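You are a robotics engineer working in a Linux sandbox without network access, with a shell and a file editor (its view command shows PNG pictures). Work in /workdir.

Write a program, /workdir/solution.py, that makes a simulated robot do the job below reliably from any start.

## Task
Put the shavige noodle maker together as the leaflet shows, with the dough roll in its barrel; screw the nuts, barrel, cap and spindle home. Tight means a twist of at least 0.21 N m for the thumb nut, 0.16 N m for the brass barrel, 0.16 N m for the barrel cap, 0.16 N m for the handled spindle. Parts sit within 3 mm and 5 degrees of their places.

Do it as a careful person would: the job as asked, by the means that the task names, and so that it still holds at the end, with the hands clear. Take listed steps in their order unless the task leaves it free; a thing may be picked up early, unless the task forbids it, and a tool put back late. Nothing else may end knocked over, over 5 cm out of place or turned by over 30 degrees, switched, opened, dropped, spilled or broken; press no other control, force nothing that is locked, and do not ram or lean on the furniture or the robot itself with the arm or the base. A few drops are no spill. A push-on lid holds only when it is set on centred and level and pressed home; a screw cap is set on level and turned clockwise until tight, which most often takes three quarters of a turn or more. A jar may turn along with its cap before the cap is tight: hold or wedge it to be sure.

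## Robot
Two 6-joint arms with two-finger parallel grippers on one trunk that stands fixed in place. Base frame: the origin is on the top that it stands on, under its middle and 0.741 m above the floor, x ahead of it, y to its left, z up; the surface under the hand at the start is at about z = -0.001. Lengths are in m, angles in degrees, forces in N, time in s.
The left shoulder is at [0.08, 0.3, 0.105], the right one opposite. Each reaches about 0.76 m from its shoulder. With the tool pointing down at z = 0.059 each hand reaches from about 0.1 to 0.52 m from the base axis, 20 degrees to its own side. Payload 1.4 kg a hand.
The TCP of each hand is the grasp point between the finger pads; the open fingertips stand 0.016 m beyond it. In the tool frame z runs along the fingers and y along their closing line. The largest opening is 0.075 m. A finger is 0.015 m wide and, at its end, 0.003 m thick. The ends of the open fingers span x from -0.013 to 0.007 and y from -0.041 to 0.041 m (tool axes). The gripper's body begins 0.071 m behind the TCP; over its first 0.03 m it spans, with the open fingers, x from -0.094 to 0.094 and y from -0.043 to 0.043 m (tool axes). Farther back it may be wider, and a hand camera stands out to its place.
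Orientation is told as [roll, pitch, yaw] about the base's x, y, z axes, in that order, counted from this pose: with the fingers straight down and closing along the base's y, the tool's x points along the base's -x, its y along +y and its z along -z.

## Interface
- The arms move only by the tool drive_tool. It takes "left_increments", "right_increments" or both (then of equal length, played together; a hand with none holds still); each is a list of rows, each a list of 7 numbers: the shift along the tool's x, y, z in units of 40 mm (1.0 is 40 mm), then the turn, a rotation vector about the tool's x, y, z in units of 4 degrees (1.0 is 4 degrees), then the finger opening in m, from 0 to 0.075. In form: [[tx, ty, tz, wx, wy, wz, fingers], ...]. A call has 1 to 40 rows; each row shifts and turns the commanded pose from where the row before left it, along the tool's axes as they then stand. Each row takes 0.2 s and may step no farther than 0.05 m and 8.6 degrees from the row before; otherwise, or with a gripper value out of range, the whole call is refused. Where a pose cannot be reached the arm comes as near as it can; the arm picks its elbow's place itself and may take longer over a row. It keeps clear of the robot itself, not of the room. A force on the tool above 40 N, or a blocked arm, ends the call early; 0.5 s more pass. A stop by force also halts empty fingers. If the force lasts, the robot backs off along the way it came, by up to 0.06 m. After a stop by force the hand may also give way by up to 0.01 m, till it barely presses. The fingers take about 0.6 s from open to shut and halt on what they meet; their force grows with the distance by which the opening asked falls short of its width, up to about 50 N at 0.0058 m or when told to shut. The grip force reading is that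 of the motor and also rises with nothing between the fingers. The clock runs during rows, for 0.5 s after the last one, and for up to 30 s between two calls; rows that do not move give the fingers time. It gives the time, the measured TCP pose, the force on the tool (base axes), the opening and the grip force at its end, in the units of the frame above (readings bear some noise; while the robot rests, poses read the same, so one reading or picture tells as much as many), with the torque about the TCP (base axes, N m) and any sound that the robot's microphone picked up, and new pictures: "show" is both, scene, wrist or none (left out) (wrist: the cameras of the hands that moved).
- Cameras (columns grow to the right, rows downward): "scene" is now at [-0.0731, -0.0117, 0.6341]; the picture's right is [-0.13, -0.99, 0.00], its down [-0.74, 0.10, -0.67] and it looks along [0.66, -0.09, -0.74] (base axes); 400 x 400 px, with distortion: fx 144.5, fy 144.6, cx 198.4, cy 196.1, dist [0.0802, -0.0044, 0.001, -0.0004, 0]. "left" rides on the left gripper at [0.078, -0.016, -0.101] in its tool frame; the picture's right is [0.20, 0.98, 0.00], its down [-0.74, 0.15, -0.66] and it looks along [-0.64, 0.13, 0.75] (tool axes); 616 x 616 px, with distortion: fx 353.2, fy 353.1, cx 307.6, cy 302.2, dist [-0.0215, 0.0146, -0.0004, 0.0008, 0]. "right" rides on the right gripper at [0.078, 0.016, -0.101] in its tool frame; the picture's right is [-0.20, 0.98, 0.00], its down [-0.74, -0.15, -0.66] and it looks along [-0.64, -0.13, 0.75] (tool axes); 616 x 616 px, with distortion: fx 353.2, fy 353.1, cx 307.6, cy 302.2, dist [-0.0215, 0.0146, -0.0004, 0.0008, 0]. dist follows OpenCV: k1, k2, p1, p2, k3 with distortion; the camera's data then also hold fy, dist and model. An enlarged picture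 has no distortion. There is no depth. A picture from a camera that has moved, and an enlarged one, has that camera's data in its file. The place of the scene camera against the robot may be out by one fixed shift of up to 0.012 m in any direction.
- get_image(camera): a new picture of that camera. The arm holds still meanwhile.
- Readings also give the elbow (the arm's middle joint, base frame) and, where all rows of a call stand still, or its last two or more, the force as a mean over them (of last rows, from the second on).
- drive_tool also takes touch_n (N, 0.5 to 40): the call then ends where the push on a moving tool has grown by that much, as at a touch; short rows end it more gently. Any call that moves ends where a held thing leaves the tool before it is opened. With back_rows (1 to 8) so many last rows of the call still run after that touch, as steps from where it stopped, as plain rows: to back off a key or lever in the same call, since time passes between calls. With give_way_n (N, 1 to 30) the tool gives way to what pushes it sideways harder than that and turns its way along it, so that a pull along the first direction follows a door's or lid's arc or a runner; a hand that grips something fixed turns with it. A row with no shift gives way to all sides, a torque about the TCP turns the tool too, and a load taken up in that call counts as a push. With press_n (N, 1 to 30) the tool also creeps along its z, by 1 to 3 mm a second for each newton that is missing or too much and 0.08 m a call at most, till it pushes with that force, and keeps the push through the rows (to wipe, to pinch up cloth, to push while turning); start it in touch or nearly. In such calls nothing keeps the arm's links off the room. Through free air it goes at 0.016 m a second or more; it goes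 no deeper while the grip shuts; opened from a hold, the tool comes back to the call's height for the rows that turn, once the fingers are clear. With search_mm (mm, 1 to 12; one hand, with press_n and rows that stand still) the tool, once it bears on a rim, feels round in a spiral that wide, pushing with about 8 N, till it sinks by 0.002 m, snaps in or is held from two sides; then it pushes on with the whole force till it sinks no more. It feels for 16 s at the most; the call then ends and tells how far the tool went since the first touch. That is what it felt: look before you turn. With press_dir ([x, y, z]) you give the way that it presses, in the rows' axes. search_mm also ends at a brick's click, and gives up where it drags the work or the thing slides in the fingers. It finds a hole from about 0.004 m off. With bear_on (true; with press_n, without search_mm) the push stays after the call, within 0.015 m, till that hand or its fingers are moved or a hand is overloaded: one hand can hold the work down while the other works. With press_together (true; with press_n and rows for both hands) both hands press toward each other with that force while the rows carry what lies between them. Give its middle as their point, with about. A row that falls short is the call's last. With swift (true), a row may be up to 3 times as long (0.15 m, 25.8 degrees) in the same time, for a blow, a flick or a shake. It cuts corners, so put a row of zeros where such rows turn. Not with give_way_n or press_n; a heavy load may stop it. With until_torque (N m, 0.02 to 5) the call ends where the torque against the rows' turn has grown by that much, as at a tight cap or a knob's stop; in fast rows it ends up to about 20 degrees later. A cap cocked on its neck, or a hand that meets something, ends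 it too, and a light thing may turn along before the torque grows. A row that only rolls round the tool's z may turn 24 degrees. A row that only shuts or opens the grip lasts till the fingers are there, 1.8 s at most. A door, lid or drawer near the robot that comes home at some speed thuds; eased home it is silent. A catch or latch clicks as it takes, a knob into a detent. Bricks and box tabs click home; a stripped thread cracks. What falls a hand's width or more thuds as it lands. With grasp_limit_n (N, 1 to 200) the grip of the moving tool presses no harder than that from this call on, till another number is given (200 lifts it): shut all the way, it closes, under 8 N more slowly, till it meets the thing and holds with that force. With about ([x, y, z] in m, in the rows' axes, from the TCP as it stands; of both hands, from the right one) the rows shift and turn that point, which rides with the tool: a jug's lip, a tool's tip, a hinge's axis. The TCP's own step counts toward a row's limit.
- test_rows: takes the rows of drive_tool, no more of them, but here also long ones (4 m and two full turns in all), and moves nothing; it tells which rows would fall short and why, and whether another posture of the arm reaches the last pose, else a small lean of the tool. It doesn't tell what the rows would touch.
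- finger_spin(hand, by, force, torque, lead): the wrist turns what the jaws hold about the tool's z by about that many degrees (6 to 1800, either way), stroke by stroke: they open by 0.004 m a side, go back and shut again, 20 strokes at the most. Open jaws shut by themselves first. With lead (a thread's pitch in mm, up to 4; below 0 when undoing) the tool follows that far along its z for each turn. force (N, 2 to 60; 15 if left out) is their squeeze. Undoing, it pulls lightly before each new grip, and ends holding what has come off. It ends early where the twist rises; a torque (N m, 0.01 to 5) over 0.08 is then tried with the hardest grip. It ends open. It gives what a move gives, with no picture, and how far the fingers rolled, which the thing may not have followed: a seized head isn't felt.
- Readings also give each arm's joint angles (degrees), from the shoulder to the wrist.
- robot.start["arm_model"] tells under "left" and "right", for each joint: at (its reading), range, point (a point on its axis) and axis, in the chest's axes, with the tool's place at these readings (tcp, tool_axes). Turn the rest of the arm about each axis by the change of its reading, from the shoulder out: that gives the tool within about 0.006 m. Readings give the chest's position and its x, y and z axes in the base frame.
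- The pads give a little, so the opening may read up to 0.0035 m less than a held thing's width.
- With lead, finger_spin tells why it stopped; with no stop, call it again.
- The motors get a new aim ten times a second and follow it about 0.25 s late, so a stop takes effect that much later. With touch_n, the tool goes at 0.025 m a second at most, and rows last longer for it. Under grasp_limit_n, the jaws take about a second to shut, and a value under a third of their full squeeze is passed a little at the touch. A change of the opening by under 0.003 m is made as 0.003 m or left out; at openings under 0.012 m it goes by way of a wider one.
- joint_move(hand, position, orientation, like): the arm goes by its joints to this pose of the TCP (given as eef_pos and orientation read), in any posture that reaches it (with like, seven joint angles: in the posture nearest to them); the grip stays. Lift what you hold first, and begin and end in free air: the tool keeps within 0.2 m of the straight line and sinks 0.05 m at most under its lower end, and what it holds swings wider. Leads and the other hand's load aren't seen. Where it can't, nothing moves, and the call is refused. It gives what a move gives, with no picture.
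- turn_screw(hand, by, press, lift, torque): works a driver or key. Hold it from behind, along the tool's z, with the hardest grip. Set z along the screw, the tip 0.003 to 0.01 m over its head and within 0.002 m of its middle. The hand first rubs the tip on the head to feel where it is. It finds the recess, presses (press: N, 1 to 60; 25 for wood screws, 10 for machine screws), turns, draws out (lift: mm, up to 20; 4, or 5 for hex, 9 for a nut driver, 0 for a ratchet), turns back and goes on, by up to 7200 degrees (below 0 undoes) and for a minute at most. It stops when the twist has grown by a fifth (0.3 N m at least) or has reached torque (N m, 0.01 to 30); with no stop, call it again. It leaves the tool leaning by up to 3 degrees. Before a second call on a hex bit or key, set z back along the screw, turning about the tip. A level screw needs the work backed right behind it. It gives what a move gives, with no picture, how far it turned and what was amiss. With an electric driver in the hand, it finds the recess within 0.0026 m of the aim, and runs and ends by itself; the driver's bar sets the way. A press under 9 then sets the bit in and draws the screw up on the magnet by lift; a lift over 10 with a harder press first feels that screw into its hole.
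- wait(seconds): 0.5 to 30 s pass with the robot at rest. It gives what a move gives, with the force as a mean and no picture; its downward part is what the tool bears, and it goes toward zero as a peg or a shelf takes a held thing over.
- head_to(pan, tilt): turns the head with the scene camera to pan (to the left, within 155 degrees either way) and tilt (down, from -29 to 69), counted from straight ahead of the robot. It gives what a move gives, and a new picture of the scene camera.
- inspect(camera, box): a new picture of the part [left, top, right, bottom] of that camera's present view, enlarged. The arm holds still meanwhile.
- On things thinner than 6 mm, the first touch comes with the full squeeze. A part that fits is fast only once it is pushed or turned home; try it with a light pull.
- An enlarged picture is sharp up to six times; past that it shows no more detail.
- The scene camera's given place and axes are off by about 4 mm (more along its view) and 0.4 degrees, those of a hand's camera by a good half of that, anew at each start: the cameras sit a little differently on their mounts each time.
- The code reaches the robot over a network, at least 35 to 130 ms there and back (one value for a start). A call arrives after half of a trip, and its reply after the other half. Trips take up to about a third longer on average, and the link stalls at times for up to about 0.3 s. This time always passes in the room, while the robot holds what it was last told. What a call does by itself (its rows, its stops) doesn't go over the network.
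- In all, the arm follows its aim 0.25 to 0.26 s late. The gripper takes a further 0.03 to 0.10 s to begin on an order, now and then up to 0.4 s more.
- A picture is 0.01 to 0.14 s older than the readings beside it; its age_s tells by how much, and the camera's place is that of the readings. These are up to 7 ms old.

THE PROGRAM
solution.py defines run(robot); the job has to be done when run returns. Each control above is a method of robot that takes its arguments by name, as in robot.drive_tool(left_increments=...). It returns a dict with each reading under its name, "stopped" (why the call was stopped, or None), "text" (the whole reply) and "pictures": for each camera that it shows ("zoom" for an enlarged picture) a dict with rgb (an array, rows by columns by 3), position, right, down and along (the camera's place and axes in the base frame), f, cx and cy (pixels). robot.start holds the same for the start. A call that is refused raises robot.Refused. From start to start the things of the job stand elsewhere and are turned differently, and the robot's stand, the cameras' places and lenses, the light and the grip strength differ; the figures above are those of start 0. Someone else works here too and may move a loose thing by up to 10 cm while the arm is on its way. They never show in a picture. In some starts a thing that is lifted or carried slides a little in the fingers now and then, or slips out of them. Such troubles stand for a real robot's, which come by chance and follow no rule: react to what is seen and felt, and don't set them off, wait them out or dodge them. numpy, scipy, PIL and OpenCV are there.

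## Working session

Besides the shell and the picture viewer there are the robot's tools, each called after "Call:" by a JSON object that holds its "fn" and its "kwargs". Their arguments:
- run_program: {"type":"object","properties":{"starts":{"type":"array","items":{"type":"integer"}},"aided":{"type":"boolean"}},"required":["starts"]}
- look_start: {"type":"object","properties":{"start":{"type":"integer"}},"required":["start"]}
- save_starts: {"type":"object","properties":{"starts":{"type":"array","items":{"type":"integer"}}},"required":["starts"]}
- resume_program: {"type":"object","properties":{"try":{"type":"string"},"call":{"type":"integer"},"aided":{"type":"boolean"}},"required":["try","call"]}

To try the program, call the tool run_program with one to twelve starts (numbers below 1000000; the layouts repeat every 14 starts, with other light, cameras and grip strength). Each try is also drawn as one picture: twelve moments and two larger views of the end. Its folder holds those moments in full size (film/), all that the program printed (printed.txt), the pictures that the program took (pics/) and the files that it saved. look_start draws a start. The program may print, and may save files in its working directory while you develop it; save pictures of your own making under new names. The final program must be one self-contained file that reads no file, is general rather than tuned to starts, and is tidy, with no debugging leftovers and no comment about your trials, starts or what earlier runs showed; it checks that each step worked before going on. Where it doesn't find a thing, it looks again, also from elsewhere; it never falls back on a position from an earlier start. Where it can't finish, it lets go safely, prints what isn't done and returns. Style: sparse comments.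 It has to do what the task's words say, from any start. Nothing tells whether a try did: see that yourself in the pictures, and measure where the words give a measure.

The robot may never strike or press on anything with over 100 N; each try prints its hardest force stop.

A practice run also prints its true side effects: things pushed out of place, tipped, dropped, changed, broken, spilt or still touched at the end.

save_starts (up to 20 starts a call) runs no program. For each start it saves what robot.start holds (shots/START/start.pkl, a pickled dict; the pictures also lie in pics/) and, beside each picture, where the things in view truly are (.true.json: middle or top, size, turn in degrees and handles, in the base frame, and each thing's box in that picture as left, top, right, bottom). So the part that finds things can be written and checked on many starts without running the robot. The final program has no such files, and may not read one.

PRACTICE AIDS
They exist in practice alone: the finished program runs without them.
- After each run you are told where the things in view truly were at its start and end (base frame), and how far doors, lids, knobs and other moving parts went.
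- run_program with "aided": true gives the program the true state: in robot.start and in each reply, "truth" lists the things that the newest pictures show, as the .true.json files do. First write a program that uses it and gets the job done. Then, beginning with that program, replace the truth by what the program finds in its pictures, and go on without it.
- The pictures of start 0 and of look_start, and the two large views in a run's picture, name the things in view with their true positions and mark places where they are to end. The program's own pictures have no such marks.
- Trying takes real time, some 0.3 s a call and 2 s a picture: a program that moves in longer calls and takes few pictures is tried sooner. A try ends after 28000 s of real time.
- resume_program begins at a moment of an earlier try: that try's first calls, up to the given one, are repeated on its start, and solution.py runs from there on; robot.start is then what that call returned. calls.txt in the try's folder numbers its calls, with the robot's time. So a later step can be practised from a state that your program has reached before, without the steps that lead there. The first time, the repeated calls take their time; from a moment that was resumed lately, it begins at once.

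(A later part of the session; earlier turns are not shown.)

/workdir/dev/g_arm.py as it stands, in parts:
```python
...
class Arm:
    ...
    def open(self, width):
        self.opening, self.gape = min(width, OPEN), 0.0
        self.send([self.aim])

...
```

```bash
cd /workdir && cat > tools/enters.py <<'EOF'
import sys,glob,re,collections,numpy as np
np.set_printoptions(precision=1,suppress=True,linewidth=200)
seq=collections.defaultdict(list); fail=collections.defaultdict(list); ok=collections.defaultdict(list); al=collections.defaultdict(list)
for p in sys.argv[1:]:
  for f in sorted(glob.glob('/workdir/runs/%s*/log.txt'%p)):
    kind=None; prev=None
    for l in open(f):
        w=l.replace('[',' ').replace(']',' ').split()
        if len(w)<3: continue
        if w[2]=='move' and w[4]=='goal': kind=w[3]; seq[kind].append('%d:'%float(w[7])); n=0
        if w[2]=='align': prev='a'; n+=1
        if w[2]=='enter':
            m=np.array(w[3:6],float); good=m[2]>(1.4 if kind in('cap',) else 2.4)
            if prev=='a': seq[kind][-1]+=' '; (ok if good else fail)[kind].append(np.hypot(*m[:2])); al[kind].append(n); n=0
            seq[kind][-1]+='Y' if good else 'h' if m[2]>1 else 'n'; prev='e'
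for k in seq: print(k,'aligns %.1f'%np.mean(al[k]),' | '.join(seq[k])); print('    fail',np.sort(fail[k]),'ok',np.sort(ok[k])[-5:])
EOF
python tools/enters.py 036 038
```

```text
cup aligns 2.5 0: Y | 0: Y | 0: Y | 0: hY | 7: Y | 7: Y | 0: Y | 0: | 45: Y | 7: Y | 0: Y | 0: Y
    fail [1.8] ok [0.7 0.9 1.1 1.5 1.7]
leg aligns 3.4 15: Y | 15: hY | 22: Y | 7: Y | 7: Y | 15: Y | 15: Y | 15: Y | 15: Y | 7: Y | 7: Y | 22: Y | 15: hY | 15: nY | 22: hY | 15: Y | 7: Y | 22: Y | 15: Y | 15: Y | 15: hY | 15: YY | 15: Y | 22: Y | 15: hY | 15: Y | 22: hY | 15: Y | 15: hY | 52: nnn nnn Y YY | 60: nYY Y nnY | 60: | 60: | 60: nnh Y | 15: Y | 15: nY | 15: Y
    fail [0.1 0.2 0.3 0.4 0.5 0.5 0.6 0.6 0.9 1.2 1.2 1.5 1.9 2.4] ok [1.1 1.1 1.3 1.8 5.2]
collar aligns 4.6 15: Y | 7: Y | 15: Y | 7: Y | 15: Y | 7: Y | 15: Y | 15: Y | 15: Y | 22: hY
    fail [0.6] ok [0.5 0.6 0.9 1.  1.2]
nut aligns 3.3 7: hY | 15: Y | 15: nnh hhY | 7: Y | 7: Y | 7: Y | 7: nY | 0: Y | 7: Y | 7: Y | 7: Y | 7: hY | 7: nY | 15: | -22: hY | 7: Y | 7: nY | 15: hY | 7: Y | 7: Y | 15: Y | 7: Y | 15: Y | 30: | -22: | 30: | 7: hY | 15: Y | -22: hY | 7: Y | 15: | 7: Y
    fail [0.2 0.3 0.4 0.4 0.6 0.7 0.7 0.9 1.5 1.6 2.1] ok [0.6 0.7 0.7 0.7 1.2]
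sieve aligns 2.1 15: Y | 0: hhh Y | 7: hhh Y | 0: Y | 0: | -22: hhh Y | 7: Y | 15: Y
    fail [0.7 0.8 0.9] ok [0.2 0.3 0.5 0.5 0.5]
barrel aligns 6.9 -45: Y | 15: Y | -67: Y | 67: Y | -45: Y | 75: Y | 22: Y
    fail [] ok [0.6 0.7 0.7 0.8 0.9]
dough aligns 2.9 22: Y | 15: Y | 22: Y | 22: Y | 22: Y | 22: Y | 22: Y
    fail [] ok [0.4 1.  1.4 1.8 2.1]
piston aligns 2.3 22: hY | 45: hhh hY | 30: nhY | 22: Y | 22: Y
    fail [0.1 0.2 0.6 0.6] ok [0.3 1.3]
cap aligns 4.6 15: Y | 15: Y | 45: Y | 22: | 15: Y | 22: Y
    fail [] ok [0.4 0.7 0.8 0.8 0.8]
spindle aligns 6.0 37: Y | 30: Y | 67: nnn nnn nnn nnn | 90: nnh nhh YY | 37: Y | 67: | 90: nnn nnn nnn Y
    fail [0.5 0.6 0.7 0.8 1.3 1.4 2.6 5.2 7.1] ok [0.7 0.9 1.  1.6 5.6]
```

```bash
cd /workdir && ls && wc -l dev/?_*.py
```

```text
bak
dev
pics
runs
shots
solution.py
start0
tools
v
    87 dev/a_geom.py
   141 dev/b_solids.py
    41 dev/c_shapes.py
   176 dev/d_vision.py
    72 dev/e_chain.py
    70 dev/f_body.py
   155 dev/g_arm.py
   177 dev/h_bench.py
   116 dev/i_sight.py
   126 dev/j_find.py
   125 dev/k_survey.py
   131 dev/l_plan.py
   197 dev/m_hands.py
   187 dev/n_screw.py
   186 dev/o_job.py
  1987 total
```

```bash
cd /workdir && cat dev/o_job.py
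```

```text
from n_screw import *

# In the leaflet's order: the part, the one it is sighted against, the height of its seat over the base,
# the heights over that seat at which it enters and is let go, and the pitch of its thread (mm).
STEPS = ([("cup", "base", 12, 4, 0, 0)] + 3 * [("leg", "base", 12, 83, 0, 0)] + [("collar", "base", 72, 23, 0, 0)]
         + 3 * [("nut", "base", 80, 15, 7.5, 1.25)]
         + [("sieve", "collar", 88, 4, 0, 0), ("barrel", "collar", 80, 20, 6, 3), ("dough", "barrel", 100, 55, 33, 0),
            ("piston", "barrel", 136, 19, 0, 0), ("cap", "barrel", 143, 12, 9, 3), ("spindle", "cap", 164, 20, 16, 4)])


class Job(Screwing):
    """The whole assembly, step by step."""

    def __init__(self, robot):
        super().__init__(robot)
        self.done, self.part, self.place = 0, None, None

    def prepare(self):
        """Find the base, calibrate the arms on it and find the parts."""
        for _ in range(2):
            self.things, self.built, self.sightings, self.scene_fix = list(self.plates), [], [], np.eye(4)
            self.take_stock(self.overview(), ["base"])
            self.map_clutter()
            self.seek(["base"], afresh=False)
            self.sight_base(None, self.plan, spread(8, 2))
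            for arm in self.arms:
                self.make_way(arm)
                self.calibrate(arm)
            if all(arm.ready for arm in self.arms):
                break
        self.things = self.plates + self.built
        self.plan.pose, self.plan.table = self.scene_fix @ self.plan.pose, self.table
        self.take_stock(self.plan, LOOKS)
        self.map_clutter()
        self.seek(BANDS, afresh=False)

    def goal(self, kind, seat, mouth, let_go):
        poses = shifted(seat, Z * (let_go + 3 * MM)) @ spins(120 if kind == "collar" else 10)
        station = self.station(kind, poses, mouth + 0.007 - let_go, [self.part])
        if kind == "spindle":
            outward = np.array([heading(seat[:3, 3] - arm.chain.points[0]) for arm in self.arms])
            askew = wrap(heading(poses[:, :3, 0].T) - outward[:, None] - 25 * DEG, np.pi)
            twisted = np.max([np.roll(station.costs, k, 1) for k in range(4)], 0)
            return Station(poses, twisted + (askew[..., None] / (30 * DEG)) ** 4)
        return station

    def fetch(self, kind, height, mouth, let_go):
        """Get a part into a hand that can fit it, and choose its place on the base; gives the arm."""
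        self.place = None
        for _ in range(7):
            for thing in [t for t in self.things if not t.sure and t not in self.built]:
                self.lose(thing)
            self.seek([kind], self.refuted[-1].centre if self.refuted else None)
            parts = [t for t in self.things if t.kind == kind and t not in self.built]
            seats = [self.base.pose @ shifted(T, Z * height) for T in (STUDS if LOOKS[kind][0] > 1 else [np.eye(4)])]
            seats = [s for s in seats if all(norm(t.pose[:3, 3] - s[:3, 3]) > 0.02 for t in self.built if t.kind == kind)]
            starts, goals = [self.rest(p, p.pose) for p in parts], [self.goal(kind, s, mouth, let_go) for s in seats]
            costs = np.minimum([[(start.best + goal.best).min() for goal in goals] for start in starts], 50)
            i, j = min(zip(*linear_sum_assignment(costs)), key=lambda ij: (parts[ij[0]] is not self.part, costs[ij]))
            side, hold, station = self.next_move(parts[i], starts[i], goals[j])
            arm, self.part, parts[i].pose = self.arms[side], parts[i], starts[i].pose(side, hold)
            self.pick(arm, self.part, hold)
            if station is goals[j]:
                self.place = inv(self.base.pose) @ shifted(station.pose(side, hold), -Z * (let_go + 3 * MM))
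                return arm
            self.set_down(arm, station.pose(side, hold))
        raise Trouble("the %s does not come to hand" % kind)

    def off_seat(self):
        return inv(self.base.pose @ self.place) @ self.part.pose

    def confirm(self, arm, guide, rest):
        """Gives the arm that sees the part in its place, at most that high over its seat; looks twice if need be."""
        part, expected = self.part, inv(self.base.pose) @ self.part.pose
        for slant in (50 * DEG, 25 * DEG):
            arm = arm or self.hover(part.centre, slant)
            part.pose = self.base.pose @ expected
            if arm and self.gauge(arm, part, guide, 90):
                off, loose = self.off_seat(), 3 if part in self.built or part.kind == "dough" else 1
                self.log("off seat", part.kind, off[:3, 3] / MM, tilt(off) / DEG)
                if max(norm(off[:2, 3]), off[2, 3] - rest) < 2.5 * MM * loose and tilt(off) < 4 * DEG * loose:
                    return arm
            arm = None
        return None

    def step(self, kind, guide, *sizes):
        height, mouth, let_go, pitch = np.multiply(sizes, MM)
        guide, rest, arm = next(t for t in self.built if t.kind == guide), let_go * (pitch > 0), None
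        self.shift(self.built, self.level())
        if self.place is not None and norm(self.off_seat()[:2, 3]) < 0.02:
            if self.part not in self.built:
                self.part.pose = self.base.pose @ shifted(self.place, Z * rest)
            arm = self.confirm(None, guide, rest)
        del self.built[self.done + 1:]
        if not arm:
            arm = self.fetch(kind, height, mouth, let_go)
            self.insert(arm, guide, self.base.pose @ self.place, mouth, let_go)
            self.part.pose = self.base.pose @ shifted(self.place, Z * rest)
            arm = self.confirm(arm, guide, rest)
            if not arm:
                self.place = None
                raise Trouble("the %s does not sit right" % kind)
            self.part.pose[2, 3] += rest - pitch / 12 * (kind == "spindle") - self.off_seat()[2, 3]
        self.built.append(self.part)
        if pitch:
            self.screw(arm, self.part, guide, self.place, pitch)
        if kind != "spindle":
            self.part.pose = self.base.pose @ self.place
        self.done, self.part, self.place, self.shunned = self.done + 1, None, None, []

    def put_away(self, arm):
        part, side = arm.load, self.arms.index(arm)
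        for tilts in ((0, 90) if part.kind != "spindle" else (90,), (0, 180)):
            station = min(self.stops(part, tilts), key=lambda s: s.best[side, part.hold] + 3 * tilt(s.poses[0]))
            if station.best[side, part.hold] < np.inf:
                return self.set_down(arm, station.pose(side, part.hold))
        raise Trouble("there is no place to put the %s down" % part.kind)

    def find_work(self):
        """Look for the base, with all that is on it, from above."""
        plan = self.glance(self.base.pose[:3, 3])
        if plan:
            solids = [Group(t.solids, inv(self.base.pose) @ t.pose) for t in self.built]
            guesses = self.level() @ frame(R=rot(np.outer(np.arange(-56, 57, 8) * DEG, Z)))
            fit = locate(solids, guesses, spread((40, 40, 1), (0.3, 0.3, 4)), [plan], keep=6)
            self.log("work", fit.score, gap(self.base.pose, fit.pose) / TWIST)
            if fit.score > 0.4:
                self.shift(self.built, fit.pose)

    def recover(self):
        """Empty the hands, back them off and make sure of where the work stands."""
        for arm in self.arms:
            if arm.load and not grips(arm, arm.load, arm.load.width):
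                arm.unload()
            if arm.gape and not arm.load:
                arm.open(arm.gape)
            if self.clearance(arm, arm.q[None], self.hand(arm), [arm.load]) < 0.01:
                self.withdraw(arm)
            if arm.load:
                self.put_away(arm)
        if self.built and not self.base.sure:
            self.find_work()

    def persist(self, tries, action, *args):
        for attempt in range(1, tries + 1):
            try:
                if attempt > 1:
                    self.recover()
                return action(*args)
            except (Trouble, self.robot.Refused) as trouble:
                self.log("TROUBLE", trouble)
                if attempt == tries:
                    raise

    def raise_hands(self):
        for arm in self.arms:
            over = arm.chain.points[0] * (1, 1, 0) + (0.32, 0, 0.27)
            arm.follow([arm.chain.inverse(frame(over, grip_axes(0, 35 * DEG)))])

    def clear_hands(self):
        for arm in self.arms:
            if arm.load or arm.gape:
                raise Trouble("the %s hand still holds on" % arm.side)
            self.park(arm)

    def assemble(self):
        self.persist(2, self.raise_hands)
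        self.persist(3, self.prepare)
        self.save("0")
        for step in STEPS:
            self.log("STEP", self.done, step[0])
            self.persist(7, self.step, *step)
            self.save(str(self.done))


def run(robot):
    job = Job(robot)
    for stage in (job.assemble, lambda: job.persist(4, job.clear_hands)):
        try:
            stage()
        except (Trouble, robot.Refused) as trouble:
            print("Stopped: %s." % trouble)
    if job.done < len(STEPS):
        print("Not done: %s." % ", ".join(step[0] for step in STEPS[job.done:]))
    else:
        print("The noodle maker is put together.")
```

```bash
cd /workdir && cat dev/m_hands.py
```

```text
from l_plan import *

SQUEEZE = {"cup": 15, "leg": 25, "collar": 40, "nut": 25, "sieve": 20, "barrel": 40, "dough": 3.5, "piston": 20,
           "cap": 40, "spindle": 40}


def tilt(pose):
    return norm(swing(pose[:3, 2], Z))


def grips(arm, part, width):
    return width - (9 if part.kind == "dough" else 5) * MM < arm.width < width + 3 * MM


class Hands(Planner):
    """Picking parts up, setting them down and fitting them, guided by the hands' cameras."""

    def check(self, arm, part, shift):
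        """Measure a part anew; tells whether it is still there."""
        view = self.look(arm, around([part], (3 * shift + 4) * MM))
        turn = 4 * (part.kind in PERIODS or abs(part.pose[2, 2]) < 0.9)
        guesses = [turned(part.pose, part.centre, Z * yaw * DEG) for yaw in {0, -1.5 * turn, 1.5 * turn}]
        fit = self.match(part, view, spread((shift, shift, 2), (2, 2, turn)), guesses, thorough=True)
        self.debug("check", view, [part], fit)
        part.sure = fit.score > (0.35 if part.kind == "spindle" else 0.5)
        if part.sure:
            part.pose = fit.pose
        return part.sure

    def pick(self, arm, part, number):
        hold, width = self.holds[part.kind].tools[number], self.holds[part.kind].widths[number]
        self.make_way(arm)
        arm.opening = min(width + GAP, OPEN)
        self.shunned.append(part.pose @ hold)
        self.travel(arm, self.escape(arm, part.pose @ hold)[-1])
        if not self.check(arm, part, 6):
            raise Trouble("the %s is not where it was" % part.kind)
        if self.clearance(arm, arm.chain.inverse(part.pose @ hold)[None], self.hand(arm), [part]) < -MM:
            raise Trouble("no room to take the %s that way" % part.kind)
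        self.close_in(arm, part.pose @ hold)
        self.check(arm, part, 2)
        for _ in range(4):
            miss = gap(arm.tool, part.pose @ hold)
            self.log("miss", miss / TWIST)
            if norm(miss[:3] / (1.5, 1.5, 1)) < MM:
                break
            arm.nudge(arm.tool, miss, (0.9, 0.9, 0.6, 1.5, 1.5, 1.5) * TWIST)
        miss, part.sure = gap(arm.tool, part.pose @ hold)[:3] @ arm.tool[:3, :3], False
        if norm(miss) > 5 * MM:
            raise Trouble("the fingers do not get around the %s" % part.kind)
        arm.shut(SQUEEZE[part.kind])
        self.log("shut", arm.width / MM)
        if not grips(arm, part, width):
            raise Trouble("the fingers did not close on the %s" % part.kind)
        arm.load, part.hold, part.width = part, number, width
        part.anchor = part.grip = shifted(inv(hold), miss * (1, 0, 1))
        if part.kind == "dough":
            part.solids = [Group(part.solids, frame(R=np.eye(3) - 0.105 * np.outer(hold[:3, 1], hold[:3, 1])))]
        self.withdraw(arm)

    def release(self, arm):
        width = arm.load.width
        arm.unload()
        arm.open(width + GAP)
        self.withdraw(arm)

    def track_load(self, arm, view, search):
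        """Measure how the held part sits: the pads keep it centred, but it may shift and swivel between them."""
        part, pad, closing = arm.load, apply(arm.tool, PAD), arm.tool[:3, 1]
        part.pose, anchor = arm.tool @ part.grip, arm.tool @ part.anchor
        axis = arm.tool[:3, 2] if part.kind == "spindle" else anchor[:3, 2]
        effect = np.kron(np.eye(2), np.array([np.cross(closing, axis), closing, axis]).T)
        effect[:3, 3:] = np.cross(effect[:3, :3].T, anchor[:3, 3] - pad).T
        swivels = 4 if part.kind == "spindle" else 0.8, 4, 3 * (part.kind in PERIODS)
        # The size of the squashed dough does not tell its distance.
        prior = effect @ spread((2.5 * (part.kind != "dough"), 0.5, 2.5), swivels) @ effect.T
        fit = self.match(part, view, prior, [part.pose] * search, anchor)
        if fit.score < 0.55:
            guesses = [turned(anchor, pad, closing * swivel * DEG) @ frame(R=rot(Z * spin * DEG))
                       for swivel in range(-18, 19, 6) for spin in (range(-12, 13, 4) if part.kind in PERIODS else [0])]
            fit = max(fit, self.match(part, view, 1.5 * prior, guesses), key=lambda f: f.score)
        self.debug("held", view, [part], fit)
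        if fit.score < 0.3 or not grips(arm, part, part.width):
            raise Trouble("the %s does not show in the hand" % part.kind)
        part.pose, part.grip = fit.pose, inv(arm.tool) @ fit.pose

    def level(self):
        return frame(np.r_[self.base.pose[:2, 3], self.table], rot(Z * heading(self.base.pose[:3, 0])))

    def track_work(self, guide, view, shift):
        """Measure where the work stands, by one of its parts."""
        anchor = self.level() @ inv(self.base.pose) @ guide.pose
        fit = self.match(guide, view, spread((shift, shift, 1.3), (0.3, 0.3, 0.5)), [anchor] * (shift > 1), anchor)
        self.debug("target", view, [guide], fit)
        if fit.seen < 0.04:
            return
        self.base.sure = fit.score > 0.35
        if not self.base.sure:
            raise Trouble("the %s is not where it was" % guide.kind)
        self.shift(self.built, fit.pose @ inv(guide.pose) @ self.base.pose)

    def compare(self, arm, guide, shift):
        """Measure the held part and the one it is to meet in one picture."""
        arm.load.pose = arm.tool @ arm.load.grip
        view = self.look(arm, around([arm.load, guide], (3 * shift + 3) * MM))
        self.track_load(arm, view, shift > 1)
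        self.track_work(guide, view, shift)

    def miss(self, arm, goal):
        part = arm.load
        part.pose = arm.tool @ part.grip
        miss = gap(part.pose, goal)
        if part.kind != "collar":
            miss[3:] = swing(part.pose[:3, 2], goal[:3, 2])
        return miss

    def bring(self, arm, goal, pace, free):
        twist = self.miss(arm, goal)
        arm.straight(nudged(arm.load.pose, twist) @ inv(arm.load.grip), pace, free)

    def align(self, arm, guide, place):
        """Bring the held part to a place given in the frame of the guide."""
        tolerance = (0.45, 0.45, 1.5, 1.2, 1.2, 0.45 if arm.load.kind == "collar" else 20) * TWIST
        for attempt in range(14):
            self.compare(arm, guide, 1)
            miss = self.miss(arm, guide.pose @ place)
            self.log("align", miss / TWIST)
            if norm(miss / tolerance) < 1.6 + 0.1 * attempt:
                return
            arm.nudge(arm.load.pose, miss, tolerance)
        raise Trouble("the %s will not line up" % arm.load.kind)

    def enter(self, arm, guide, place, depth):
        """Dip the held part below a place at the mouth; tells whether it went in."""
        for attempt in range(3):
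            miss = self.miss(arm, guide.pose @ place) * (1, 1, 1, 0, 0, 0)
            miss[2] -= depth
            arm.nudge(arm.load.pose, miss, (0.4, 0.4, 1, 2.5, 2.5, 2) * TWIST, False)
            self.compare(arm, guide, 1)
            miss = self.miss(arm, guide.pose @ place)
            self.log("enter", miss / TWIST, arm.force)
            if miss[2] > 0.5 * depth and norm(miss[:2]) < 3 * MM:
                return True
        return False

    def insert(self, arm, guide, seat, mouth, let_go):
        """Lower the held part through the mouth and let go of it, at these heights over its seat."""
        part, seat = arm.load, inv(guide.pose) @ seat

        def over(height):
            return guide.pose @ shifted(seat, Z * height)

        self.shunned.append(over(let_go + 3 * MM) @ inv(part.grip))
        self.travel(arm, self.escape(arm, over(mouth + 0.008) @ inv(part.grip), 1)[-1])
        self.compare(arm, guide, 3)
        self.close_in(arm, over(mouth + 0.004) @ inv(part.grip), 1)
        for attempt in range(4):
            self.align(arm, guide, shifted(seat, Z * (mouth + 0.003)))
            if self.enter(arm, guide, shifted(seat, Z * mouth), min(mouth - let_go + MM, 0.005)):
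                self.bring(arm, over(let_go - (4 if part.kind == "piston" else 1) * MM), 0.3, False)
                miss = self.miss(arm, over(let_go))
                self.log("lowered", miss / TWIST, arm.force)
                if max(norm(miss[:2]), -miss[2]) < 5 * MM:
                    break
            self.bring(arm, over(mouth + 0.005), 0.3, False)
            self.compare(arm, guide, 2)
        else:
            raise Trouble("the %s does not go in" % part.kind)
        for _ in range(3 * (part.kind == "dough")):
            miss = self.miss(arm, over(let_go))
            if norm(miss[:2]) > MM:
                arm.nudge(part.pose, miss, (0.5, 0.5, 2, 1.2, 1.2, 20) * TWIST)
        if part.kind == "spindle":
            twists = frame(R=rot(np.outer(np.arange(1, 7) * -5 * DEG, Z)))
            tools = nudged(part.pose, self.miss(arm, over(let_go - 2 * MM))) @ twists @ inv(part.grip)
            arm.follow(arm.chain.inverse(tools), 0.5, False)
        self.release(arm)

    def set_down(self, arm, pose):
        """Put the held part on the table, making up for its swivel in the fingers as far as there is room."""
        part = arm.load
        self.shunned.append(pose @ inv(part.anchor))
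        self.travel(arm, self.escape(arm, pose @ inv(part.anchor), 4)[-1])
        part.pose = arm.tool @ part.grip
        self.track_load(arm, self.look(arm, around([part], 0.012)), True)
        poses = line(pose @ inv(part.anchor) @ part.grip, pose, 6)[::-1]
        poses[:, 2, 3] = self.table - (poses[:, 2, :3] @ part.skin.T).min(1)
        q = arm.chain.inverse(poses @ inv(part.grip))
        best = poses[np.minimum(self.clearance(arm, q, arm.hull.hand(arm.width), [part]), MM).argmax()]
        self.close_in(arm, best @ inv(part.grip), 3)
        miss = gap(arm.tool @ part.grip, shifted(best, -1.5 * MM * Z))
        self.log("set down", miss / TWIST)
        if miss[2] < -MM:
            arm.nudge(arm.tool @ part.grip, miss * (0, 0, 1, 0, 0, 0), TWIST, False)
        self.release(arm)
        part.pose = pose
        self.check(arm, part, 6)
```

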